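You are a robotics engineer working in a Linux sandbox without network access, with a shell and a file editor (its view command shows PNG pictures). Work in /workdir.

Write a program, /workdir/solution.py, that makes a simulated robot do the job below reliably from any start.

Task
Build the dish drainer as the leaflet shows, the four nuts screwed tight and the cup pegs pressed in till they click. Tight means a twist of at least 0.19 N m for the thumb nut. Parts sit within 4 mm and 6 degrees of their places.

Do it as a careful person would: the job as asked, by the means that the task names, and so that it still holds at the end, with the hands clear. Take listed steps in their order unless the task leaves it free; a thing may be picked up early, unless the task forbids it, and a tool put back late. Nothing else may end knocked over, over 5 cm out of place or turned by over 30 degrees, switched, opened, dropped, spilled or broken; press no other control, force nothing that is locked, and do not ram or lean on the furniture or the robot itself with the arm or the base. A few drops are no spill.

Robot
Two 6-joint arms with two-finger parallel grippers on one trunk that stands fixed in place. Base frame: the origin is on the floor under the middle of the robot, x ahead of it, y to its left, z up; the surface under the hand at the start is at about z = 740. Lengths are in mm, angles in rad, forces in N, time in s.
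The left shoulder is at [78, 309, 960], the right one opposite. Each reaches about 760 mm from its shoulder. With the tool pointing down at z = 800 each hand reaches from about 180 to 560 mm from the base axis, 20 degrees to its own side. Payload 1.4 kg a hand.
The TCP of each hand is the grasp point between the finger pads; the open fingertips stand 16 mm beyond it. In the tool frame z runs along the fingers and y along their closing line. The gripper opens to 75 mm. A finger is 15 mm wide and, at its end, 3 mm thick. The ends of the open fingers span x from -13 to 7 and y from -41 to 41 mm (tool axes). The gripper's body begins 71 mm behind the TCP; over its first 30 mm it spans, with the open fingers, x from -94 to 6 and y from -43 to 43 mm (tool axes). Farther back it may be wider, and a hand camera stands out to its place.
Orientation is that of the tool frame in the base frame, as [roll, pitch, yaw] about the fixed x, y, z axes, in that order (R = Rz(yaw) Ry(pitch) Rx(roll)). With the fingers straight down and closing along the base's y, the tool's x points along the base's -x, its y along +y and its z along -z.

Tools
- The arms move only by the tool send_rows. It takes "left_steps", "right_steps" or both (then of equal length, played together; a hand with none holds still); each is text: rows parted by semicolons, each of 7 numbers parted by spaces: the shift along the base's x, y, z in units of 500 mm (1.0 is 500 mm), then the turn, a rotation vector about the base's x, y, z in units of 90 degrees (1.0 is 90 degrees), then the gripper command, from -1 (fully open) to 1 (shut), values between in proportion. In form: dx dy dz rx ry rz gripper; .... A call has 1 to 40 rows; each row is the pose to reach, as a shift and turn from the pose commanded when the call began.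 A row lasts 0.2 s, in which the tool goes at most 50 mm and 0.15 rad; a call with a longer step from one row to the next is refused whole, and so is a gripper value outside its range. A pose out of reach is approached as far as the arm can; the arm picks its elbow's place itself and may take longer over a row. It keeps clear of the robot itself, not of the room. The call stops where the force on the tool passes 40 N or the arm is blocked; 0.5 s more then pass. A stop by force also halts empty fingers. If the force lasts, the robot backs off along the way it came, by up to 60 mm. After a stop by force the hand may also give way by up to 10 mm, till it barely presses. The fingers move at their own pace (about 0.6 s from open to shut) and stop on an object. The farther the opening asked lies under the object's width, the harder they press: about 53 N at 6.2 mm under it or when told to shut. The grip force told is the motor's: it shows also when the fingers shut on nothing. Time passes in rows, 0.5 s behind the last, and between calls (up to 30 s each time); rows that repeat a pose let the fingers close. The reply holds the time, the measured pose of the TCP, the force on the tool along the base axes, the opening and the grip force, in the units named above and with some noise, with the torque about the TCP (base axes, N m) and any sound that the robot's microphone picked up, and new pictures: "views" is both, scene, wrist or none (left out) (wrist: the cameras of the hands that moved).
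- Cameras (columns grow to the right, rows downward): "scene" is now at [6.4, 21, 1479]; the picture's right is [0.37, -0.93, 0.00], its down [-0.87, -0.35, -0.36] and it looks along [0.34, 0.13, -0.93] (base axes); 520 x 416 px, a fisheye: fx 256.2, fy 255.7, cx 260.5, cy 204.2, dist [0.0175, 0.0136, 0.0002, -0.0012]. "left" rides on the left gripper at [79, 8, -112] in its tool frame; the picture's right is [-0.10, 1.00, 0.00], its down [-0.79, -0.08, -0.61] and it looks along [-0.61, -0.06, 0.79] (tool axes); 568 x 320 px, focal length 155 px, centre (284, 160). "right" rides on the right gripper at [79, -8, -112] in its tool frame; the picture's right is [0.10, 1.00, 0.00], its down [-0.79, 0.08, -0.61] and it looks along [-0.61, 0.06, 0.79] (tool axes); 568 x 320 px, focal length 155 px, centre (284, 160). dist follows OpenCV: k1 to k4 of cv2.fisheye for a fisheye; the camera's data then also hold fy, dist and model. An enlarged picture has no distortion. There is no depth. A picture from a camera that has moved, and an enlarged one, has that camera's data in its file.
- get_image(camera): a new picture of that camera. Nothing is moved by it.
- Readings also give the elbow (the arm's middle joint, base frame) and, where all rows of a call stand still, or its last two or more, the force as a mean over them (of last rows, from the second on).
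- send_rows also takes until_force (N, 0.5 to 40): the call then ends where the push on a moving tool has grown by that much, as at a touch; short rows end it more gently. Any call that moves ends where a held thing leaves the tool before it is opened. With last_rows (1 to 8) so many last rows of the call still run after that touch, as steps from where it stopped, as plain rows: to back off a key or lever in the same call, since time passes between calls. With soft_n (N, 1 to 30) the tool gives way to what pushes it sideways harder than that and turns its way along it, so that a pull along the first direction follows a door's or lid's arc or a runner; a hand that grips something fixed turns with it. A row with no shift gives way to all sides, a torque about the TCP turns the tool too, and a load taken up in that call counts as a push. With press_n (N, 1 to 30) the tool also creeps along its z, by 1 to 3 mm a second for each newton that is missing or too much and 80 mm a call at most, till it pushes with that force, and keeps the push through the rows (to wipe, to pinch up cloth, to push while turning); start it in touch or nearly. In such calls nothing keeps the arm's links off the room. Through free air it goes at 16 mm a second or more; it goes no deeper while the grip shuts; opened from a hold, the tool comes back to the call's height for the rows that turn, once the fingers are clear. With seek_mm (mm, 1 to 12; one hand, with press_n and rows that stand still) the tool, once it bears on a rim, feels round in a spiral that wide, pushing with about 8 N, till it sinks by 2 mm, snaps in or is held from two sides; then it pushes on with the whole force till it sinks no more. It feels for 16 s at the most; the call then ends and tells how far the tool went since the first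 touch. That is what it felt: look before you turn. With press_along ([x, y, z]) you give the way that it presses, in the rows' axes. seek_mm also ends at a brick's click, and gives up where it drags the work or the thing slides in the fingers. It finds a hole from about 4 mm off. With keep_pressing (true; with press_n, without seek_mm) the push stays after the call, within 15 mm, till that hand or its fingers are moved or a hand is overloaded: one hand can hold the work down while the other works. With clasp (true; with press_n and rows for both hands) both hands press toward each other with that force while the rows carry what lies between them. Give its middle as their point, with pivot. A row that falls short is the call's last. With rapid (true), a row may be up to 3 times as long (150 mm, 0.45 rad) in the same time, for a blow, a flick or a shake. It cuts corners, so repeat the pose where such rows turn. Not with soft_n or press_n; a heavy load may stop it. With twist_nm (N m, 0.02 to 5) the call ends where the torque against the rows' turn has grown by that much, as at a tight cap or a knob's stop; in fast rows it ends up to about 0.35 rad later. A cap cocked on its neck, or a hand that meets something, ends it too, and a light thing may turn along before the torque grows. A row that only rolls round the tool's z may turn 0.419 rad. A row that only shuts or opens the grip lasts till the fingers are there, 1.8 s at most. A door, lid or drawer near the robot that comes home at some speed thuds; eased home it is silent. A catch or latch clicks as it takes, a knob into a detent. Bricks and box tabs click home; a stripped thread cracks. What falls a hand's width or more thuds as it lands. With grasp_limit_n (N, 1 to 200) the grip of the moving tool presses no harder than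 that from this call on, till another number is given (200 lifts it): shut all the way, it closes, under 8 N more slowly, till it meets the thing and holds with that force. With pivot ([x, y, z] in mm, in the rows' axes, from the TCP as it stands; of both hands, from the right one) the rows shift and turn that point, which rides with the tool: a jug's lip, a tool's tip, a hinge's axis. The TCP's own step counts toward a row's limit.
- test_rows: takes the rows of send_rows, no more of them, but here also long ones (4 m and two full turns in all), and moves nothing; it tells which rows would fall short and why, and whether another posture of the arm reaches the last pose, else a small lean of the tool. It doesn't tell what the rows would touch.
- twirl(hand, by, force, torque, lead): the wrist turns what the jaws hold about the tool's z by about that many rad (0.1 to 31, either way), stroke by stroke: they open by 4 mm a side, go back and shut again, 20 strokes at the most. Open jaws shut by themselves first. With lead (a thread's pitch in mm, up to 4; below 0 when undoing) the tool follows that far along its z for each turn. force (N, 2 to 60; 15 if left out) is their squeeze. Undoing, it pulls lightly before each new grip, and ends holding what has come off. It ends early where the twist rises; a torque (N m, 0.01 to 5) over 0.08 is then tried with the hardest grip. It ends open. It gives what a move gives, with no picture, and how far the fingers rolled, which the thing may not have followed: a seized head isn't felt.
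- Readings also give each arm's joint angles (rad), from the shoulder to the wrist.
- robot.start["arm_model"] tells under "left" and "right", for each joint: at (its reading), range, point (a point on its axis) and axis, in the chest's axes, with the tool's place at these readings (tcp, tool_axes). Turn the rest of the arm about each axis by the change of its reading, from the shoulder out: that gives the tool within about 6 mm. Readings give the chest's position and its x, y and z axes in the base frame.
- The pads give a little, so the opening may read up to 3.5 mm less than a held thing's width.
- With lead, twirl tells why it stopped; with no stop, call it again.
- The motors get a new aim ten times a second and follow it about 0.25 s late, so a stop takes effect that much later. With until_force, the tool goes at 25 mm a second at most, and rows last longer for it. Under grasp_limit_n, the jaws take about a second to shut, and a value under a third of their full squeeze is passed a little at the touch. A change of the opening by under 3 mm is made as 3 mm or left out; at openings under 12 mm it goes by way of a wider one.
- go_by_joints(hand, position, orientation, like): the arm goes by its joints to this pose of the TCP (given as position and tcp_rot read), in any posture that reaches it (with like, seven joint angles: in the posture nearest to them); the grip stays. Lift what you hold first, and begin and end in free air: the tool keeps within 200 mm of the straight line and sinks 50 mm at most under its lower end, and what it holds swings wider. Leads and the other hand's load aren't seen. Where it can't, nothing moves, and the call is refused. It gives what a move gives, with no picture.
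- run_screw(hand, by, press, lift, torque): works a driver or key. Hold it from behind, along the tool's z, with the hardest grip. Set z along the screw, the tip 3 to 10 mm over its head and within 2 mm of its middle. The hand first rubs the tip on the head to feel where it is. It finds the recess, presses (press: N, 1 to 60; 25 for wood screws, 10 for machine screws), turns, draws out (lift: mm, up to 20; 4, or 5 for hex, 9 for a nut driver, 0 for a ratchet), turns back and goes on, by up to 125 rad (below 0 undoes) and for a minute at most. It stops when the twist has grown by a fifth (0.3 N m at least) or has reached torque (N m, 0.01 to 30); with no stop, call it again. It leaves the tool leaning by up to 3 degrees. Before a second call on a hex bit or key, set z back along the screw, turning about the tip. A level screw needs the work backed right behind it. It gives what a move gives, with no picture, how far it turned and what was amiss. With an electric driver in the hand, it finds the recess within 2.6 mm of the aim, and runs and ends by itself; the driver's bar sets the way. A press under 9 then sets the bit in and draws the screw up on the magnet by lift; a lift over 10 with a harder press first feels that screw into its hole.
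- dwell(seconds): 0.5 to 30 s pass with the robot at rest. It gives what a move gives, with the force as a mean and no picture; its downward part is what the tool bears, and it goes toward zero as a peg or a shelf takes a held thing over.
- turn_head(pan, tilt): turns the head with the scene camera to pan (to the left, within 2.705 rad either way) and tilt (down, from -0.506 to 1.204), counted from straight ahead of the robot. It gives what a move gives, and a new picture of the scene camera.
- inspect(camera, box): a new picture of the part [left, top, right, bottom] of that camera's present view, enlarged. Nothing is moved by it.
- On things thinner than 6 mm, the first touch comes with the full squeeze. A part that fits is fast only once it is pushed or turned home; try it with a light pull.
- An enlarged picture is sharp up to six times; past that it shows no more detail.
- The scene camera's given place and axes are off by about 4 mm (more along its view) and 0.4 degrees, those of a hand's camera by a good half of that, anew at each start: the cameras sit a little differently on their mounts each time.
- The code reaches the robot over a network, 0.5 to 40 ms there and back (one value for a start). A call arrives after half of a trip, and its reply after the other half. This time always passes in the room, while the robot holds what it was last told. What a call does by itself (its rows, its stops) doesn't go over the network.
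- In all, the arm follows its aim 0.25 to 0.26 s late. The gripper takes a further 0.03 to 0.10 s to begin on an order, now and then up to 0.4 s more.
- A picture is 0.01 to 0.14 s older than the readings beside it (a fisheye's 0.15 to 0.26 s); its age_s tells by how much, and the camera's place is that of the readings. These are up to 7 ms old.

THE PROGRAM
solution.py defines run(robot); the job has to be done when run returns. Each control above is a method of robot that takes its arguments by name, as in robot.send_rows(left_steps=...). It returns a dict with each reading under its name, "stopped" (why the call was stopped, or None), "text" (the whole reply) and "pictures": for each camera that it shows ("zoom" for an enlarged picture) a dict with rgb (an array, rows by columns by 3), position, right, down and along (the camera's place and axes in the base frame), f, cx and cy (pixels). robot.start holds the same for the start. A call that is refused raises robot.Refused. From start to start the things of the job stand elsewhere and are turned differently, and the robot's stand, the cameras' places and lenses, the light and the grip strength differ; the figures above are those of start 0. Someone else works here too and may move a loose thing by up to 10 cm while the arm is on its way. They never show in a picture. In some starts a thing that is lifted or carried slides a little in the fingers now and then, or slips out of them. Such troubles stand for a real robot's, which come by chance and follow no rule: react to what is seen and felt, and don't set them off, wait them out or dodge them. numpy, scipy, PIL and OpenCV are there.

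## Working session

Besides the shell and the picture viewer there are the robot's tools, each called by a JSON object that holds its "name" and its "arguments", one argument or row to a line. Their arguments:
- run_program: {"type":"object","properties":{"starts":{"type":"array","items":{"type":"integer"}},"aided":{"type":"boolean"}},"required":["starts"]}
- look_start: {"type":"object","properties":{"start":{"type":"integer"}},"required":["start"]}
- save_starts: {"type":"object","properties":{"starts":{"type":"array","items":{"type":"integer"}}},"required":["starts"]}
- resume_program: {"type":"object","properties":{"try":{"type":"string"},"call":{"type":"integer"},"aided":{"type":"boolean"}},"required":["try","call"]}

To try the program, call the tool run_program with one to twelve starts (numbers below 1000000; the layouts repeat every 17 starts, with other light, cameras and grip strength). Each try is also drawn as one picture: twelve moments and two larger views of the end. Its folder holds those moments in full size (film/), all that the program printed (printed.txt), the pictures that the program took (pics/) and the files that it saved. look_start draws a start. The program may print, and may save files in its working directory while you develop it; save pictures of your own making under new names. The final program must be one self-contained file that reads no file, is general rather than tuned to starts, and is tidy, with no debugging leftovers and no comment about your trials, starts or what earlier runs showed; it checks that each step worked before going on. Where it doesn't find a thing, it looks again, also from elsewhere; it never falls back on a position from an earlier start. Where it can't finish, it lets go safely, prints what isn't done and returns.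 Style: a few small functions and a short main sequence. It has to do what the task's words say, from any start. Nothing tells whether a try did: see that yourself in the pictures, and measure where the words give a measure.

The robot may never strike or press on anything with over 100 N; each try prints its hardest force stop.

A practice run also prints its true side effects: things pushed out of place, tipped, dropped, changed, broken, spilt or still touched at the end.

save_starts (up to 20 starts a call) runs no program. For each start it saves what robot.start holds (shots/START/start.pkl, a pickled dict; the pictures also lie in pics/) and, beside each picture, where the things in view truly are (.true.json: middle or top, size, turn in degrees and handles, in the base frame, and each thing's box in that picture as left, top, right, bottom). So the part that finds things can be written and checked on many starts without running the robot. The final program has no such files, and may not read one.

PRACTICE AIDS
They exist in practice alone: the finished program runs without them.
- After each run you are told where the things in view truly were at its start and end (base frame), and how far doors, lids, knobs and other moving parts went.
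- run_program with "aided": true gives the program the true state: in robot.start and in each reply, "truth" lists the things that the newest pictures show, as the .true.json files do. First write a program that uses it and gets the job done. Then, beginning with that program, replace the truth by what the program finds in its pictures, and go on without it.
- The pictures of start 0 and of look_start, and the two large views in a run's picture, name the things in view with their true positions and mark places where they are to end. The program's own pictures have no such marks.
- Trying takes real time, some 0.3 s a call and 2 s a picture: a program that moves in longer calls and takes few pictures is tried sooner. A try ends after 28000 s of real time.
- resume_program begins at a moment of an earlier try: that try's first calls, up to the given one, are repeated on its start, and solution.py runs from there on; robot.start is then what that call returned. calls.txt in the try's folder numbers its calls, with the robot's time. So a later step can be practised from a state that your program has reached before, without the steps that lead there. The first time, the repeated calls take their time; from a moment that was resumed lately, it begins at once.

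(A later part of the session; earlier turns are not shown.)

```bash
cd /workdir && cat src/d_hand.py src/e_survey.py
```

```text
# ---------------------------------------------------------------- one arm with its gripper and camera

FULL_OPENING, THINNEST = 75.0, 8.0
TOOL_TO_WRIST = frame(-WRIST_TO_TCP)
PAD = np.array([-1.5, 0, 9])
PLAY = np.array([1.0, 1.0, 1.0, 0.009, 0.009, 0.009])
JOINT_STIFFNESS = np.array([400e3, 400e3, 400e3, 10e3, 10e3, 10e3])
UNKNOWN_ARM = np.array([7.0, 7.0, 7.0, 0.06, 0.06, 0.05])


def tool_pose(point, heading=0.0, tilt=0.0):
    """Fingers down at a point, the camera looking toward the heading, the tips leaning that way by the tilt."""
    return frame(point, rz(heading) @ ry(-tilt) @ DOWN)


def eased(count):
    u = np.arange(1, count + 1) / count
    return 0.3 * u + 0.7 * (u - np.sin(2 * np.pi * u) / (2 * np.pi))


class Hand:
    """Poses given to its methods are true ones; the joints' zero errors and play lie between them and the readings."""

    def __init__(self, robot, name):
        self.robot, self.name = robot, name
        self.zero, self.shift, self.play = np.zeros(6), np.zeros(3), np.eye(4)
        self.sightings, self.errand, self.origin, self.seat = [], None, None, None
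        self.wrist = Body("wrist", np.eye(4))
        self.tool = Body("palm", inv(TOOL_TO_WRIST), self.wrist)
        self.fingers = [Body(kind, np.eye(4), self.tool) for kind in ("finger+", "finger-")]
        self.pinch = Body("pinch", frame(PAD), self.tool)
        self.bodies, self.held, self.grip, self.snapped = [self.tool] + self.fingers, None, -1.0, False
        self.note(robot.start)
        self.aim = self.read
        self.camera = Body("camera", inv(self.read) @ camera_pose(robot.start["pictures"][name]), self.tool)

    def note(self, reply):
        """Takes in the readings of a reply."""
        self.reply, key = reply, self.name + "_"
        self.snapped |= bool(re.search("heard:.*(snap|click)", reply["text"]))
        self.read = frame(reply[key + "position"], Rotation.from_euler("xyz", reply[key + "tcp_rot"]).as_matrix())
        self.opening, self.force = reply[key + "opening"], np.array(reply[key + "contact_force"])
        self.joints = self.joints_near(self.read, np.delete(reply[key + "joint angles"], 2))
        self.wrist.local = self.true_pose(self.joints) @ self.play @ TOOL_TO_WRIST
        for finger, s in zip(self.fingers, (1, -1)):
            finger.local = frame((0, s * max(self.opening, 0) / 2, 0))
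        return reply

    def joints_near(self, T, otherwise, within=0.05):
        q = joints_for(self.name, T)
        return q if abs(q - otherwise).max() < within else otherwise

    def true_pose(self, joints):
        return shifted(chain(self.name, joints + self.zero)[2], self.shift)

    def joints_to(self, T):
        return joints_for(self.name, shifted(T, -self.shift)) - self.zero

    def reading_at(self, T):
        """What the arm would read with the tool truly at T."""
        q = self.joints_to(T @ inv(self.play))
        if np.isnan(q).any():
            raise Trouble(f"the {self.name} hand cannot reach {T[:3, 3].round()}")
        return chain(self.name, q)[2]

    @property
    def pose(self):
        return self.tool.pose

    def send(self, aims, **options):
        for i in range(0, len(aims), 40):
            rows = [np.r_[(T[:3, 3] - self.aim[:3, 3]) / 500, rotvec(T @ inv(self.aim)) / (np.pi / 2), self.grip]
                    for T in aims[i:i + 40]]
            text = ";".join(" ".join(f"{v:.6f}" for v in row) for row in rows)
            try:
                reply = self.note(self.robot.send_rows(**{self.name + "_steps": text}, **options))
            except self.robot.Refused as refusal:
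                raise Trouble(f"a move was refused: {refusal}")
            last, short = aims[i:i + 40][-1], f"{self.name} hand out of reach" in reply["text"]
            self.aim = self.read if reply["stopped"] or short else last
            if self.held and self.opening < THINNEST:
                raise Trouble(f"the {self.held.kind} is not in the {self.name} hand")
            if short and norm(gap(self.read, last) * MM) > 14:
                raise Trouble(f"the {self.name} arm falls short of {last[:3, 3].round()}")
            if reply["stopped"]:
                break
        return reply

    def glide(self, at, pace, hold=1, **options):
        """Follows the aims at(u), u from 0 to 1, at no more than pace mm a row."""
        marks = [at(u) for u in np.linspace(0, 1, 9)]
        steps = np.array([gap(A, B) for A, B in zip(marks, marks[1:])])
        count = int(8 * 1.7 * max(norm(steps[:, :3]).max() / pace, norm(steps[:, 3:]).max() / min(0.12, pace / 200))) + 1
        return self.send([at(u) for u in eased(count)] + [marks[-1]] * hold, **options)

    def swing(self, route, pace=40):
        """Goes through a list of joint postures."""
        self.play = np.eye(4)
        for goal in route:
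            start = self.joints_near(self.aim, self.joints)
            reply = self.glide(lambda u: chain(self.name, start + u * (goal - start))[2], pace, hold=0)
            if reply["stopped"]:
                raise Trouble(f"the {self.name} arm was stopped: {reply['stopped']}")

    def slide(self, aim, pace=20, **options):
        """Moves the aim in a straight line."""
        start, step = self.aim, gap(self.aim, aim)
        return self.glide(lambda u: nudged(start, u * step), pace, **options)

    def go(self, T, pace=20, **options):
        return self.slide(self.reading_at(T), pace, **options)

    def settle(self, T, within=0.6):
        """Goes to T and takes out what the joints' friction leaves, unless something is in the way."""
        goal, idle = self.reading_at(T), self.force
        self.slide(goal if norm(goal[:3, 3] - self.read[:3, 3]) > 3 else self.aim @ inv(self.read) @ goal, 10)
        for _ in range(4):
            miss = (goal - self.read)[:3, 3]
            if norm(miss * (1, 1, 0.5)) < within or norm(self.force - idle) > 16:
                break
            self.send([shifted(self.aim, 0.8 * miss.clip(-5, 5))])

    def relax(self, lift=0.0):
        """Stops pressing on whatever the hand touches."""
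        self.slide(raised(self.read, lift))

    def push(self, force, shift):
        """Bends the soft joints so that the pads push with that much more force, and shifts the aim."""
        points, axes, T = chain(self.name, self.joints)
        bend = np.cross(axes, apply(T, PAD) - points) @ force / JOINT_STIFFNESS
        return self.slide(shifted(chain(self.name, self.joints_near(self.aim, self.joints, 0.4) + bend)[2], shift), 6, hold=2)

    def set_opening(self, width, **options):
        self.grip = float(np.clip(1 - 2 * width / FULL_OPENING, -1, 1))
        return self.send([self.aim] * 2, **options)

    def view(self):
        reply = self.send([self.aim], views="wrist")
        return View(reply["pictures"][self.name], self.camera)

    def keep_play(self):
        """Keeps what a picture has shown about the tool's pose for the next small moves."""
        self.play = inv(self.true_pose(self.joints)) @ self.pose

    def learn(self, information):
        """Refits the joints' zero errors with one more sighting: the tool's pose now, known to that information."""
        noise = np.linalg.inv(information + 1e-6 * np.eye(6)) + np.diag(PLAY ** 2)
        self.sightings.append((self.joints, self.wrist.pose, np.linalg.inv(noise)))
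        prior = np.diag(1 / np.array([0.02, 0.02, 0.02, 0.06, 0.04, 0.04, 4, 4, 1.5]) ** 2)
        for _ in range(3):
            H, g = prior.copy(), -prior @ np.r_[self.zero, self.shift]
            for q, seen, weight in self.sightings:
                points, axes, T = chain(self.name, q + self.zero)
                W = shifted(T, self.shift) @ TOOL_TO_WRIST
                R = W[:3, :3]
                J = np.block([[R.T @ np.cross(axes, points[5] - points).T, R.T], [R.T @ axes.T, np.zeros((3, 3))]])
                miss = gap(W, seen)
                weight = weight / (1 + miss @ weight @ miss / 30)
                H, g = H + J.T @ weight @ J, g + J.T @ weight @ miss
            step = np.linalg.solve(H, g)
            self.zero, self.shift = self.zero + step[:6], self.shift + step[6:]
        self.play = np.eye(4)
        self.note(self.reply)


def enlarge(robot, name, view, points, margin=6.0):
    """An enlarged view around some points; None if they lie outside the view."""
    pixels, depth = view.project(np.reshape(points, (-1, 3)))
    pixels = pixels[(depth > 20) & view.holds(pixels, 0)]
    if not len(pixels):
        return None
    low, high = pixels.min(0) - margin, pixels.max(0) + margin
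    half = view.size / 2 * np.clip(((high - low) / view.size).max(), 1 / 6, 1)
    middle = np.clip((low + high) / 2, half, view.size - half)
    box = [int(v) for v in np.r_[middle - half, middle + half]]
    return View(robot.inspect(camera=name, box=box)["pictures"]["zoom"], view.camera)


# ---------------------------------------------------------------- finding things on the table

CELL, MAP_CORNER, MAP_SIZE = 2.0, np.array([1000.0, 750.0]), (450, 750)
MAP = np.dstack([*(MAP_CORNER[:, None, None] - CELL * np.indices(MAP_SIZE)), np.full(MAP_SIZE, TABLE_Z)])


def blur(image, mm):
    return cv2.GaussianBlur(image.astype(np.float32), (0, 0), mm / CELL)


def top_view(views):
    """Views from one eye, merged into one that looks straight down and evenly lit. Its pixels are the map's cells."""
    rgb, best = np.zeros(MAP.shape, np.float32), np.zeros(MAP_SIZE)
    for view in views:
        pixels, depth = view.project(MAP)
        inside = np.minimum(pixels, view.size - 1 - pixels).min(-1) * (depth > 0)
        better = inside > best
        rgb[better], best[better] = view.sample(pixels)[better], inside[better]
    tints = tint(rgb)
    tints -= np.median(tints[(best > 0) & (abs(MAP[..., :2] - (520, 0)) < (190, 450)).all(-1)], axis=0)
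    plain = (norm(tints[..., 1:]) < 0.2) & (tints[..., 0] > -0.6) & (best > 0)
    tints -= blur(tints * plain[..., None], 60) / (blur(plain, 60)[..., None] + 0.02)
    tints[best == 0] = 0
    rgb = np.exp((tints + PAINT_TINT[PAINT["table"]]) @ np.linalg.inv(TINT).T) - 12
    eye = views[0].camera.place
    cy, cx = (MAP_CORNER - eye[:2]) / CELL + 0.5
    camera = Body("camera", frame(eye, [[0, -1, 0], [-1, 0, 0], [0, 0, -1]]))
    return View({"rgb": rgb.clip(0, 255).astype(np.uint8), "f": (eye[2] - TABLE_Z) / CELL, "cx": cx, "cy": cy}, camera)


def paint_masks(top):
    bright, warm, green = np.moveaxis(tint(top.rgb) - PAINT_TINT[PAINT["table"]], -1, 0)
    grey = (abs(warm + 0.15) < 0.3) & (abs(green) < 0.25)
    ridge, dent = [cv2.morphologyEx(bright, kind, np.ones((9, 9), np.uint8)) for kind in (cv2.MORPH_TOPHAT, cv2.MORPH_BLACKHAT)]
    masks = {"teal": (warm < -0.8) & (green > 0.4), "wood": warm > 0.3,
             "tray": (warm < -0.3) & (green < 0.3) & (bright < -0.2), "black": grey & (bright < -0.7),
             "white": grey & (ridge > 0.1) & (bright > -0.1), "shade": grey & (bright < -0.1),
             "pit": (bright < -0.7) & (dent > 0.15), "table": (abs(warm) < 0.2) & (abs(green) < 0.2) & (bright > -0.7)}
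    return {PAINT[name]: mask for name, mask in {**masks, "chalk": masks["white"]}.items()}


def cells_of(points):
    cells = np.clip((MAP_CORNER - points[..., :2]) / CELL + 0.5, 0, np.array(MAP_SIZE) - 1).astype(int)
    return cells[..., 0], cells[..., 1]


def fill(image, pixels, value):
    cv2.fillConvexPoly(image, cv2.convexHull((pixels.clip(-3000, 3000) * 16).astype(np.int32)), value, shift=4)


def distance_to(mask):
    return cv2.distanceTransform((~mask).astype(np.uint8), cv2.DIST_L2, 5).clip(0, 1e4) * CELL


def covered(top, bodies):
    """The pixels behind some bodies."""
    mask = np.zeros(MAP_SIZE, np.uint8)
    for body in bodies:
        for solid in body.solids:
            pixels, depth = top.project(apply(body.pose, solid.corners))
            if depth.min() > 1:
                fill(mask, pixels, 1)
    return mask > 0


def extent(bodies):
    return np.vstack([apply(body.pose, solid.corners) for body in bodies for solid in body.solids])


def probes(family, paints):
    """Groups of points of one paint that the bodies show from above; last, points of the table around them."""
    points = extent(family)
    x, y = np.linspace(points.min(0) - 14, points.max(0) + 14, 90).T[:2]
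    eye = np.array([x.mean(), y.mean(), 20000])
    rays = unit(corners(x, y, [TABLE_Z]) - eye)
    depth, paint = cast(family, eye, rays)
    hits = eye + rays * np.minimum(depth, eye[2] - TABLE_Z)[:, None]
    clear = ndimage.distance_transform_edt((depth > 9e4).reshape(90, 90), (x[1] - x[0], y[1] - y[0])).ravel()
    wanted = (clear == 0) | (abs(clear - 12) < 4)
    groups = [(p, hits[wanted & (paint == p) & ((hits[:, 2] > TABLE_Z + 60) == high)]) for p in paints for high in (True, False)]
    return [(p, np.random.default_rng(0).permutation(points)[:32]) for p, points in groups if len(points)]


def paint_score(top, masks, groups, turn, shifts):
    """How well the probes lie on pixels of their paints, once turned and then shifted in each of some ways."""
    eye, shares = top.camera.place, []
    for paint, points in groups:
        points = points @ turn.T - eye
        cells = cells_of(eye[:2] + (shifts[:, None, :2] + points[:, :2]) * (TABLE_Z - eye[2]) / points[:, 2:])
        shares.append(masks[paint][cells].mean(1))
    return np.mean(shares[:-1], 0) * (0.4 + 0.6 * shares[-1])


def likely_moves(top, masks, groups, count):
    """The moves over the table that lay the probes best on their paints."""
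    paint, points = groups[0]
    anchor, middle = points[norm(points - points.mean(0)).argmin()], groups[-1][1].mean(0)
    places = top.at_height(np.random.default_rng(0).permutation(np.argwhere(masks[paint] == 1))[:2500, ::-1], anchor[2])
    turns = [rz(yaw) for yaw in np.radians(np.arange(0, 360, 5))]
    score = np.array([paint_score(top, masks, groups, R, places - R @ anchor) for R in turns])
    middles, moves = np.array([places + R @ (middle - anchor) for R in turns]), []
    score[(np.minimum(*[norm(middles - shoulder(hand)) for hand in SIDE]) > 850) | (abs(middles[..., 1]) > 660)] = 0
    while len(moves) < count and score.max(initial=0) > 0.3:
        i, j = np.unravel_index(score.argmax(), score.shape)
        moves.append(frame(places[j] - turns[i] @ anchor, turns[i]))
        score[norm(middles - middles[i, j]) < 20] = 0
    return moves


def sliding(body, mm, rad):
    """The slack of a body that lies on the table."""
    level = abs(body.pose[2, :3])
    return loose(body, mm * (1 - level), rad * level * (body.kind not in ROUND))


def find(top, body, family, known, anywhere):
    """Looks for a body, with all that rides on it, where the known bodies leave room: anywhere, or only where
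    it was. Returns how well it fits."""
    hidden = distance_to(covered(top, known)) < 3
    masks = {paint: np.where(hidden, 0.6, mask) for paint, mask in paint_masks(top).items()}
    trials, scene = [(0.0, body.local)], known + family
    start = body.local = on_table(0, 0) if anywhere else body.local
    groups = probes(family, masks)
    yaws = {"base": (0, 180), "divider": (0, 36, 72, 108, 144)}.get(body.kind, (0,))
    for move, yaw in itertools.product(likely_moves(top, masks, groups, 6), yaws) if anywhere else [(np.eye(4), 0)]:
        body.local = move @ start @ frame(rotation=rz(np.radians(yaw)))
        turn = 0 if body.kind in ROUND else (0.06, 7)
        best_nudge(top, family, body, lattice((12, 9), (12, 9), 0, 0, 0, turn), scene, spacing=3)
        share, _ = fit([top], family, [sliding(body, 8, 0.3)], scene, (3, 2, 2), 2)
        done = body.local @ inv(start)
        score = paint_score(top, masks, groups, done[:3, :3], done[None, :3, 3])[0]
        trials.append((score * np.mean(list(share.values())), body.local))
    quality, body.local = max(trials, key=lambda trial: trial[0])
    return quality


def unexplained(top, known):
    """The pixels that show neither bare table nor a known body."""
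    masks, bright = paint_masks(top), tint(top.rgb)[..., 0]
    busy = (abs(bright - blur(bright, 4)) > 0.1) | masks[PAINT["wood"]] | masks[PAINT["teal"]]
    return busy & (distance_to(covered(top, known)) > 14)


def clutter_heights(top, busy):
    """How high something unknown may stand on each cell. The largest such thing ahead is the leaflet, which leans back."""
    solid = distance_to(distance_to(busy) > 45) > 45
    solid, wall = distance_to(distance_to(~solid) > 14) < 16, MAP[..., 0] > 900
    blobs = ndimage.label(solid & ~wall)[0]
    leaflet = blobs == 1 + np.bincount(blobs[abs(MAP[..., 1]) < 300], minlength=2)[1:].argmax()
    heights, standing = np.full(MAP_SIZE, TABLE_Z, np.float32), solid | wall
    for height in range(10, 290, 10):
        heights[standing] = TABLE_Z + height + 10
        standing &= (solid | wall)[cells_of(top.at_height(top.project(MAP + height * UP)[0], TABLE_Z))]
        standing &= ~leaflet | (CELL * np.cumsum(leaflet[::-1], 0)[::-1] > 0.42 * height)
    return heights
```

```bash
cd /workdir && cat src/f_plan.py src/g_world.py
```

```text
# ---------------------------------------------------------------- planning

Grip = collections.namedtuple("Grip", "heights opening width headings turns offsets give lift entry rim seated")
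EVERY_WAY, BOTH_WAYS = np.arange(0, 360, 15), (0, 180)
TWIST = [15, -15, 30, -30]
# Where the pads take each part and how far askew they may, only to move it over the table; the heights that clear its seats;
# how much too high it rests on the rim of its place, and under which height it must be inside.
GRIPS = {"rail": Grip((11,), 36, 24, (0,), BOTH_WAYS, (0, 25, -25, 50, -50), [], 15, 37, None, 6),
         "nut": Grip((9.5,), 38, 25, (0,), EVERY_WAY, (0,), [], 15, 11, 5.3, 2.6),
         "tall hoop": Grip((107, 116), 26, 12, (90,), BOTH_WAYS, (0,), [], 36, 27, 20, 10),
         "low hoop": Grip((73, 82, 84), 26, 12, (90,), BOTH_WAYS, (0,), [], 36, 27, 20, 10),
         "peg": Grip((85,), 34, 16, (0,), EVERY_WAY, (0,), [], 22, 21, 14.5, 9.5),
         "pot": Grip((68,), 75, 56, (0,), EVERY_WAY, (0,), [], 15, 16, 9.2, 4.6),
         "divider": Grip((85,), 40, 22, (0, 90), BOTH_WAYS, (0,), TWIST, 15, 84, 76, 10),
         "rim": Grip((17.5,), 20, 4, (0,), BOTH_WAYS, (0, 15, -15, 30, -30), [], 25, 25, None, None)}
TILTS = np.radians([-20, -10, 0, 10, 20, 28, 35, 42, 48, 52, 55, 58, 63])
SLIDE, ASTRAY, OVERHANG = 16, 38.0, {"base": 36, "hoop holder": 90}
Transfer = collections.namedtuple("Transfer", "cost hand part take hold")
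NO_WAY = Transfer(np.inf, None, None, None, None)


@functools.lru_cache(None)
def skin(kind):
    """Points all over a shape's surface."""
    points = []
    for solid in SHAPES[kind]:
        low, high = solid.corners.min(0), solid.corners.max(0)
        grid = corners(*[np.linspace(a + 0.1, b - 0.1, int((b - a) / 9) + 2) for a, b in zip(low, high)])
        depth = (grid @ solid.planes[:, :3].T + solid.planes[:, 3]).max(1)
        points += [grid[(depth < 0) & (depth > -5)]] + [np.linspace(a, b, int(norm(b - a) / 8) + 2) for a, b in solid.ends]
    points = np.vstack(points)
    return points[np.unique(np.round(points / 4), axis=0, return_index=True)[1]]


def hand_skin(opening):
    return np.vstack([skin("finger+") + (0, opening / 2, 0), skin("finger-") - (0, opening / 2, 0), skin("palm")])


def grasp(point, heading, tilt):
    """The tool's pose that has a point between the pads; nearer their tips where the tool leans far."""
    return tool_pose(point, heading, tilt) @ frame(-PAD - np.clip(17 * tilt - 13, 0, 3.5) * UP)


def map_pixels(points):
    return (MAP_CORNER - points[:, :2])[:, ::-1] / CELL


def hull_mask(points):
    mask = np.zeros(MAP_SIZE, np.uint8)
    fill(mask, map_pixels(points), 1)
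    return mask > 0


def carried(poses, points):
    return points @ np.swapaxes(poses[..., :3, :3], -1, -2) + poses[..., None, :3, 3]


def off_plate(points):
    """How far some points keep off the margin round the robot's plate."""
    x, z = points[..., 0], points[..., 2]
    return np.hypot(np.maximum(x - PLATE_X, 0), z - z.clip(*PLATE_Z)).min(-1) - PLATE_MARGIN


def blind(poses):
    """Whether the robot's plate may hide the fingertips from the hand's camera."""
    return off_plate(carried(poses, np.linspace((79, 0, -112), PAD, 12))) < -4


class Room:
    """The heights of all that stands around, widened by a tight and by a roomy margin.
    After a setback its costs are shuffled a little, so that the next try is not the same."""

    def __init__(self, world, without=()):
        heights = world.clutter.copy()
        solids = [apply(body.pose, solid.corners) for body in world.standing(without) for solid in body.solids if solid.bulk]
        for points in sorted(solids, key=lambda points: points[:, 2].max()):
            fill(heights, map_pixels(points), float(points[:, 2].max()))
        self.heights, self.whim = np.maximum(heights, world.clutter), world.whim
        self.tight, self.roomy = [cv2.dilate(self.heights, cv2.getStructuringElement(cv2.MORPH_ELLIPSE, (k, k))) for k in (3, 13)]

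    def clearance(self, poses, points, roomy=False):
        """How far some points, which ride on the poses, stay above things and off the robot's plate."""
        p = carried(poses, points)
        return np.minimum((p[..., 2] - (self.roomy if roomy else self.tight)[cells_of(p)]).min(-1), off_plate(p))

    def cost(self, hand, poses, opening, lift):
        """How awkward it is for a hand to come down by the lift to each pose; infinite if it cannot."""
        cost = np.maximum(strain(hand.joints_to(poses)), strain(hand.joints_to(raised(poses, lift))))
        fine, points = np.isfinite(cost), hand_skin(opening)
        tight, roomy = self.clearance(poses[fine], points), self.clearance(poses[fine], points[points[:, 2] < -15], True)
        cost[fine] += np.where(tight < -0.5, np.inf, np.clip(1 - roomy / 10, 0, 1.5)) + 2 * blind(poses[fine])
        return cost + min(self.whim, 1) * np.random.default_rng(self.whim).random(cost.shape)


def exits(room, hand, T, points):
    """Postures with room around them that lie in a straight, rising line from a pose; and the length of each line."""
    inward = unit((shoulder(hand.name) - T[:3, 3]) * (1, 1, 0))
    ways = [UP, UP + 0.4 * inward, UP + inward, UP + (0.7, 0, 0), UP + (2, 0, 0)]
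    for height, way in [(0, UP), *itertools.product((20, 45, 75, 110, 150, 200), ways)]:
        poses = np.array([shifted(T, u * way) for u in np.linspace(0, height, height // 8 + 1)])
        postures, clear, plate = hand.joints_to(poses), room.clearance(poses, points), off_plate(carried(poses, points))
        reachable = np.isfinite(postures[-1]).all() and np.isfinite(strain(postures[1:], 0.02)).all()
        free = clear.min() >= min(clear[0], 2) and plate.min() >= min(plate[0], 16)
        if reachable and free and room.clearance(poses[-1], points, True) > 12:
            yield postures[-1], height * (1 + norm(way - UP)) / 2


def tilt_cost(tilt):
    return (np.maximum(abs(tilt), -1.5 * tilt) / 0.6) ** 2


def turns_of(kind):
    return np.array([frame(rotation=rz(a)) for a in np.radians(GRIPS[kind].turns)])


def plan_transfer(room, hands, part, goal, room_there=None):
    """The easiest way for one hand to take a part and set it at a goal: the tool's pose there and on the part."""
    grip, best = GRIPS[part.kind], NO_WAY._replace(part=part)
    ways = list(itertools.product(np.radians(grip.headings), TILTS, grip.offsets, grip.heights))
    holds = np.array([grasp((x, 0, z), heading, tilt) for heading, tilt, x, z in ways])
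    variants = turns_of(part.kind) @ holds[:, None]
    onto_table = goal[2, 3] < TABLE_Z + 1
    gives = np.radians([0] + grip.give * bool(onto_table))
    takes = part.pose @ np.array([frame(rotation=rz(a)) for a in gives]) @ variants[:, :, None]
    way_cost = np.array([tilt_cost(tilt) + (x / 45) ** 2 + (z - grip.heights[0]) / 8 for _, tilt, x, z in ways])
    entry = 15 if onto_table else grip.entry
    for hand in hands:
        take = (room.cost(hand, takes, grip.opening, grip.lift) + (gives / 0.3) ** 2).reshape(len(ways), -1)
        cost = way_cost + take.min(1) + (room_there or room).cost(hand, goal @ variants, grip.width + 6, entry + 8).min(1)
        for i in cost.argsort()[:4]:
            pose = takes[i].reshape(-1, 4, 4)[take[i].argmin()]
            if cost[i] < best.cost and any(exits(room, hand, raised(pose, grip.lift), hand_skin(grip.opening))):
                best = Transfer(cost[i], hand, part, pose, holds[i])
    return best


def stretch(*places):
    """How far one arm has to stretch to get to all these places."""
    return np.min([sum(np.maximum(norm((p - shoulder(hand))[..., :2]) - 430, 0) for p in places) for hand in SIDE], 0) / 80


def plan_rest(world, part, goal=None, avoid=None):
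    """A free place on the table to set a part down: out of a mask's way, or on the way to a goal."""
    room, here = Room(world, [part]), part.pose
    taken = (room.heights > TABLE_Z) | ~world.table | (avoid if avoid is not None else False)
    space = distance_to(taken)[::10, ::10].ravel()
    spots = MAP[::10, ::10].reshape(-1, 3)
    rank = stretch(spots, part.place) + stretch(spots, spots if goal is None else goal[:3, 3])
    rank += np.maximum(60 - space, 0) / 20 + norm(spots - part.place) / 400
    rank[(space < min(GRIPS[part.kind].width, 30) + 5) | (norm(spots - part.place) < 30)] = np.inf
    best = (np.inf, None, None)
    for _ in range(14):
        i = rank.argmin()
        if np.isinf(rank[i]):
            break
        for yaw in {yaw_of(here), yaw_of(here if goal is None or part.kind in ROUND else goal)}:
            spot = on_table(*spots[i, :2], yaw)
            if room.clearance(spot, skin(part.kind), True) < -1:
                continue
            first = plan_transfer(room, world.hands, part, spot)
            cost = first.cost + rank[i] / 2
            if goal is not None and cost < best[0]:
                cost += plan_transfer(room, world.hands, Body(part.kind, spot), goal).cost
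            best = min(best, (cost, first, spot), key=lambda option: option[0])
        rank[norm(spots - spots[i]) < 45] = np.inf
    return best


def free_spot(world, hand):
    """The roomiest place on the table within a hand's easy reach."""
    space = distance_to((Room(world).heights > TABLE_Z) | ~world.table) - abs(norm((MAP - shoulder(hand.name))[..., :2]) - 380) / 3
    return on_table(*MAP[np.unravel_index(space.argmax(), MAP_SIZE)][:2], yaw_of(hand.held.pose))


def small_things(world, but):
    return [b for b in world.standing([but]) if b.parent is None and b.kind in ("nut", "pot", "divider")]


def in_way(thing, shifts, other):
    """For each of some shifts of a thing, whether another, small one lies in its way."""
    path = shifts[:, None] * np.linspace(0.1, 1, 12)[:, None]
    beside = abs(apply(inv(thing.pose), other.place - path)[..., :2]) - skin(thing.kind)[:, :2].max(0)
    now = abs(apply(inv(thing.pose), other.place)[:2]) - skin(thing.kind)[:, :2].max(0)
    return norm(beside.clip(0)).min(1) < min(norm(skin(other.kind)[:, :2]).max() + 12, norm(now.clip(0)) - 0.5)


def slide_costs(world, thing, shifts):
    """What it costs to clear the way for each of some shifts of a thing; infinite if it would meet something large,
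    end hard by a loose rail or under the robot, or hang too far over the table's edge."""
    small, side = small_things(world, thing), np.linspace(-1, 1, 21)
    edge = np.vstack([corners(side, (-1, 1), [0]), corners((-1, 1), side, [0])]) * (skin(thing.kind).max(0) + 3)
    path, cost = shifts[:, None] * np.linspace(0, 1, 12)[:, None], np.zeros(len(shifts))
    rails = [hull_mask(extent([b])) for b in world.standing([thing, world.base]) if b.kind == "rail"]
    tests = [(Room(world, [thing] + small).heights > TABLE_Z, edge, path), (MAP[..., 0] < 215, edge, path[:, [0, -1]]),
             (distance_to(world.table) > OVERHANG.get(thing.kind, 12), edge, path[:, [0, -1]])]
    for mask, points, where in tests + [(distance_to(rail) < 14, edge, path[:, [0, -1]]) for rail in rails]:
        touching = mask[cells_of(apply(thing.pose, points) + where[:, :, None])].sum(-1)
        cost[(touching > touching[:, :1]).any(1)] = np.inf
    for other in small:
        cost[in_way(thing, shifts, other)] += np.inf if other in world.stuck or thing.kind in GRIPS else 1.5
    return cost


def plan_shift(world, jobs):
    """Where to slide the base so that jobs (hands, point on the base, weight) come within easy reach."""
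    shifts = corners(np.arange(-220, 31, 10), np.arange(-200, 201, 10), [0])
    cost = (norm(shifts) > 0) * 2 * len(world.family(world.base)) + norm(shifts) / 150 + slide_costs(world, world.base, shifts)
    for hands, point, weight in jobs:
        reach = np.min([norm((apply(world.base.pose, point) + shifts - shoulder(hand))[:, :2]) for hand in hands], 0)
        cost += weight * (np.maximum(reach - 450, 0) / 50) ** 2
    return shifts[cost.argmin()]


def plan_drag(world, thing, shift):
    """The easiest way to slide a thing: the base by its rim, a holder by what it holds, a part by itself."""
    handles, lead = [body for body in world.family(thing) if body.kind in GRIPS], np.zeros(3)
    if thing is world.base:
        way = shift @ thing.pose[:3, :3]
        lead = way / (abs(way[:2]) / (148, 108)).max()
        handles = [Body("rim", frame((np.clip(lead[0], -125, 125), np.copysign(108, way[1]), 0)), thing),
                   Body("rim", frame((np.copysign(148, way[0]), np.clip(lead[1], -85, 85), 0), rz(np.pi / 2)), thing)]
    plans = [plan_transfer(Room(world, [h]), world.hands, h, shifted(h.pose, shift), Room(world, [thing] + small_things(world, thing)))
             for h in handles]
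    return min(plans, default=NO_WAY, key=lambda plan: plan.cost + norm(plan.part.place - apply(thing.pose, lead)) / 40)


def plan_room(world, part, cost_then):
    """Which neighbour of a part to slide, and how, so that a cost falls most.
    A holder goes far only if it will still hold something to pull it back by."""
    best = (np.inf, None, None)
    for thing in [b for b in world.standing()[:-1] if b.parent is None and b is not part]:
        here, far = thing.local, thing in world.holders and any(b.kind != part.kind for b in world.family(thing)[1:])
        if norm(apply(here, skin(thing.kind)) - part.place).min() > 150 and thing is not world.base:
            continue
        shifts = lathe(0, 0, [(32, 0)] + [(60, 0), (90, 0), (120, 0)] * far, 8) @ here[:3, :3].T
        for shift, cost in zip(shifts, slide_costs(world, thing, shifts) + norm(shifts) / 150):
            astray = thing in world.holders and norm(world.slid[thing] + shift) > ASTRAY
            if cost < best[0] and (far or not astray):
                thing.local = shifted(here, shift)
                cost, thing.local = cost + cost_then() + 0.6 * astray, here
                if cost < best[0]:
                    best = min(best, (cost + plan_drag(world, thing, shift).cost / 2, thing, shift), key=lambda option: option[0])
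    return best


def plan_strokes(room, hands, nut):
    """The hand, its tilt and the range of headings for turning a nut clockwise."""
    headings, best = np.radians(np.arange(360, -360, -6)), (np.inf, None, 0, 0, 0)
    for hand, tilt in itertools.product(hands, TILTS[TILTS > -0.1]):
        poses = np.array([grasp(nut + GRIPS["nut"].heights[0] * UP, heading, tilt) for heading in headings[:60]])
        cost = np.tile(room.cost(hand, poses, 34, 25), 2)
        for steps in range(6, 27, 2):
            worst = np.lib.stride_tricks.sliding_window_view(cost, steps + 1).max(1)
            i = worst.argmin()
            if worst[i] + tilt_cost(tilt) + 30 / steps < best[0]:
                best = (worst[i] + tilt_cost(tilt) + 30 / steps, hand, tilt, headings[i], headings[i + steps])
    return best


def plan_route(room, hand, goal, opening):
    """Joint postures that lead the hand, and what it holds, from above where it is to above a goal."""
    points = hand_skin(opening)
    if hand.held:
        held = apply(hand.held.pose, skin(hand.held.kind))
        points = np.vstack([points, apply(inv(hand.pose), np.vstack([held, held - 0.6 * SLIDE * UP]))])
    starts, ends = [list(exits(room, hand, T, points)) for T in (hand.pose, goal)]
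    draws = np.random.default_rng(0).uniform((220, -150, 830, -2.6, -0.1), (520, 480, 1100, 2.6, 0.6), (300, 5))
    poses = np.array([tool_pose(draw[:3] * (1, SIDE[hand.name], 1), *draw[3:]) for draw in draws])
    poses = poses[np.isfinite(strain(hand.joints_to(poses)))]
    stops = np.array([q for q, _ in ends + starts] + list(hand.joints_to(poses[room.clearance(poses, points, True) > 20])))
    length = norm((stops[:, None] - stops) * (400, 350, 300, 200, 200, 130)) + 40
    to_go = (length[:, :len(ends)] + [extra for _, extra in ends]).min(1, initial=np.inf)
    to_go[:len(ends)] = [extra for _, extra in ends]
    queue, reached = sorted((extra + to_go[i], extra, [i]) for i, (_, extra) in enumerate(starts, len(ends))), set()
    for _ in range(6000):
        if not queue or not ends:
            break
        _, so_far, path = heapq.heappop(queue)
        if path[-1] in reached:
            continue
        if len(path) > 1:
            leg = np.linspace(*stops[path[-2:]], int(length[path[-2], path[-1]] / 16))[1:-1]
            if any(room.clearance(hand.true_pose(q), points, True) < 12 for q in [*leg[2::4], *leg]):
                continue
        if path[-1] < len(ends):
            return stops[path]
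        reached.add(path[-1])
        for i, step in enumerate(length[path[-1]]):
            if i not in reached:
                heapq.heappush(queue, (so_far + step + to_go[i], so_far + step, path + [i]))
    raise Trouble(f"the {hand.name} hand finds no free way to {goal[:3, 3].round()}")


# ---------------------------------------------------------------- what the robot knows of the table

CERTAIN = {"nut": 0.62, "rail": 0.47, "pot": 0.35, "divider": 0.35}


class World:
    def __init__(self, robot):
        self.robot, self.hands = robot, [Hand(robot, name) for name in SIDE]
        kinds = ["base", "hoop holder", "peg holder", "rail", "rail", "divider", "pot"] + ["nut"] * 4
        self.kit = [Body(kind, on_table(0, 0)) for kind in kinds]
        self.base, hoops, pegs = self.kit[:3]
        self.kit += [Body("tall hoop" if i > 2 else "low hoop", frame((42 * (i - 2.5), 0, 5)), hoops) for i in range(6)]
        self.kit += [Body("peg", frame((55 * i, 0, 5)), pegs) for i in (-1, 0, 1)]
        self.trunk, self.lost, self.untight = Body("trunk", np.eye(4)), set(self.kit[:len(kinds)]), []
        self.clutter, self.table = np.full(MAP_SIZE, TABLE_Z, np.float32), np.zeros(MAP_SIZE, bool)
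        self.holders, self.slid, self.stuck = [hoops, pegs], {body: np.zeros(3) for body in self.kit}, set()
        self.unseen, self.doubted, self.step, self.whim = collections.Counter(), set(), None, 0

    def standing(self, without=()):
        gone = [*without, *self.lost, *[hand.tool for hand in self.hands]]
        return [body for body in self.kit if not any(body.rides_on(other) for other in gone)] + [self.trunk]

    def missing(self):
        return [body for body in self.kit if body in self.lost and body.kind not in SLENDER]

    def scene(self):
        return self.standing() + [body for hand in self.hands for body in hand.bodies + [hand.held] if body]

    def family(self, body):
        return [other for other in self.kit if other.rides_on(body)]


def travel(world, hand, goal, opening=None):
    """Takes a hand to a pose, with the other one out of the way."""
    for other in world.hands:
        if other is not hand:
            park(world, other)
    move(world, hand, goal, opening)


def move(world, hand, goal, opening=None):
    stops = plan_route(Room(world), hand, goal, max(hand.opening, opening or 0))
    if norm(hand.true_pose(stops[0])[:3, 3] - hand.pose[:3, 3]) > 5:
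        hand.go(hand.true_pose(stops[0]), 25)
    if opening is not None:
        hand.grip = 1 - 2 * opening / FULL_OPENING
    hand.swing(stops[1:])
    hand.go(goal, 20)


def park(world, hand):
    s = SIDE[hand.name]
    aside = tool_pose(shoulder(hand.name) + (50, s * 240, 60), 1.35 * s, 0.35)
    if norm(hand.pose[:3, 3] - aside[:3, 3]) > 30:
        move(world, hand, aside)


def search(world, top, bodies, anywhere=True):
    """Looks for some things in a view from above. Those that it does not show are lost."""
    for body in bodies:
        world.lost.add(body)
        before = body.local
        quality = find(top, body, world.family(body), world.scene(), anywhere)
        if not anywhere and norm(gap(before, body.local) * MM) < 14:
            body.local = before
        debug("find" if anywhere else "check", body.kind, round(quality, 2), body.place)  # DEV
        if quality > CERTAIN.get(body.kind, 0.2):
            world.lost.remove(body)


def map_table(world, top):
    """Notes where the table is sure to be, and what else stands around."""
    busy = unexplained(top, world.scene())
    if not any(way.any() for way in world.slid.values()):
        points = extent(world.standing()[:-1])
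        box = hull_mask(corners(*zip(points.min(0), points.max(0))))
        world.table |= hull_mask(points) | (box & (distance_to(busy) > 10) & paint_masks(top)[PAINT["table"]])
    world.clutter = clutter_heights(top, busy & (MAP[..., 0] > MAP[world.table][:, 0].min()))


def survey(world):
    """Finds all that stands on the table with the head's camera."""
    for hand in world.hands:
        park(world, hand)
    world.robot.turn_head(pan=0.0, tilt=1.0)
    boxes = [[left, top, left + 110, top + 110] for top in (100, 200) for left in (55, 155, 255, 355)]
    pictures = [world.robot.inspect(camera="scene", box=box)["pictures"]["zoom"] for box in boxes]
    top = top_view([View(picture, Body("camera", camera_pose(picture))) for picture in pictures])
    in_view = distance_to(covered(top, [world.trunk])) > 12
    search(world, top, [b for b in world.standing()[:-1] if b.parent is None and in_view[cells_of(b.place)]], False)
    search(world, top, world.missing())
    snap([top], world.standing()[:-1], world, "survey")  # DEV
    if world.base in world.lost:
        raise Trouble("the base is not to be seen")
    map_table(world, top)


def search_by_hand(world):
    """Looks for the lost things with the hands' cameras, first where the robot hides the table from its head."""
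    for x, y in itertools.product((210, 400, 600), (-100, 100, -330, 330)):
        hand = world.hands[y < 0]
        if world.missing() and not hand.held:
            for pose in viewpoints(world, hand, np.array([x, y, TABLE_Z]), 1, (150, 200)):
                travel(world, hand, pose)
                top = top_view([hand.view()])
                search(world, top, world.missing())
                snap([top], world.standing()[:-1], world, "hand")  # DEV


def calibrate_camera(world, hand):
    """Finds how the camera sits on the gripper, by the fingertips."""
    hand.set_opening(60)
    view, slack = hand.view(), [loose(hand.camera, 2, 2, 2, 0.003, 0.003, 0.003)]
    fit([view], hand.fingers, slack, world.scene(), (4, 3, 2), 2)
    tips = [apply(finger.pose, (0, 0, z)) for finger in hand.fingers for z in (16, -20)]
    share, _ = fit([enlarge(world.robot, hand.name, view, tips)], hand.fingers, slack, world.scene(), (5, 3, 2))
    debug("camera", gap(slack[0][1], hand.camera.local) * K, list(share.values()))  # DEV


def viewpoints(world, hand, target, count, heights):
    """Poses, as unlike each other as may be, from which the hand's camera has a good view of a point."""
    rng, room = np.random.default_rng(0), Room(world)
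    draws = rng.uniform((-280, -250, heights[0], -np.pi, -0.25), (60, 250, heights[1], np.pi, 0.45), (1500, 5))
    poses = np.array([tool_pose(target + draw[:3], *draw[3:]) for draw in draws])
    seen = (np.linalg.inv(poses @ hand.camera.local) @ np.r_[target, 1])[:, :3]
    postures = hand.joints_to(poses)
    off_axis = np.arccos(unit(seen) @ unit(np.array([0, -0.3, 1])))
    cost = strain(postures) + off_axis + norm(seen) / 500
    good = np.argsort(cost)[:250]
    good = good[np.isfinite(cost[good]) & (off_axis[good] < 0.5) & (room.clearance(poses[good], hand_skin(60), True) > 30)]
    chosen = list(good[:1])
    while 0 < len(chosen) < count:
        unlike = norm((postures[good, None] - postures[chosen]) * (2, 1, 1, 1.5, 1.5, 1)).min(1)
        chosen.append(good[(unlike - cost[good]).argmax()])
    return sorted(poses[chosen], key=lambda T: hand.joints_to(T)[5])


def calibrate_arm(world, hand):
    """Finds the errors of an arm's joints from views of the base."""
    base, hand.sightings = world.base, []
    for pose in viewpoints(world, hand, base.place, 7, (160, 220)):
        travel(world, hand, pose)
        view, slack, scene = hand.view(), [loose(hand.wrist, 2 * UNKNOWN_ARM)], world.scene()
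        before = hand.pose  # DEV
        best_nudge(view, [base], hand.wrist, lattice(0, 0, 0, (0.12, 17), (0.12, 17), (0.09, 5)), scene, blur=2, spacing=6)
        fit([view], [base], slack, scene, (6, 4, 3))
        halves = [apply(base.pose, corners(x, (-110, 110), (0, 40))) for x in ((-150, 0), (0, 150))]
        views = [v for v in (enlarge(world.robot, hand.name, view, half) for half in halves) if v]
        share, information = fit(views or [view], [base], slack, scene, (4, 3, 2))
        debug(hand.name, "share %.2f" % share[base], hand.pose[:3, 3] - before[:3, 3], rotvec(hand.pose @ inv(before)) * 1e3)  # DEV
        if share[base] > 0.6:
            hand.learn(information * 0.1)
    debug("zero", hand.zero * 1e3, hand.shift)  # DEV
    if len(hand.sightings) < 4:
        raise Trouble(f"the {hand.name} hand does not see the base where it should be")
```

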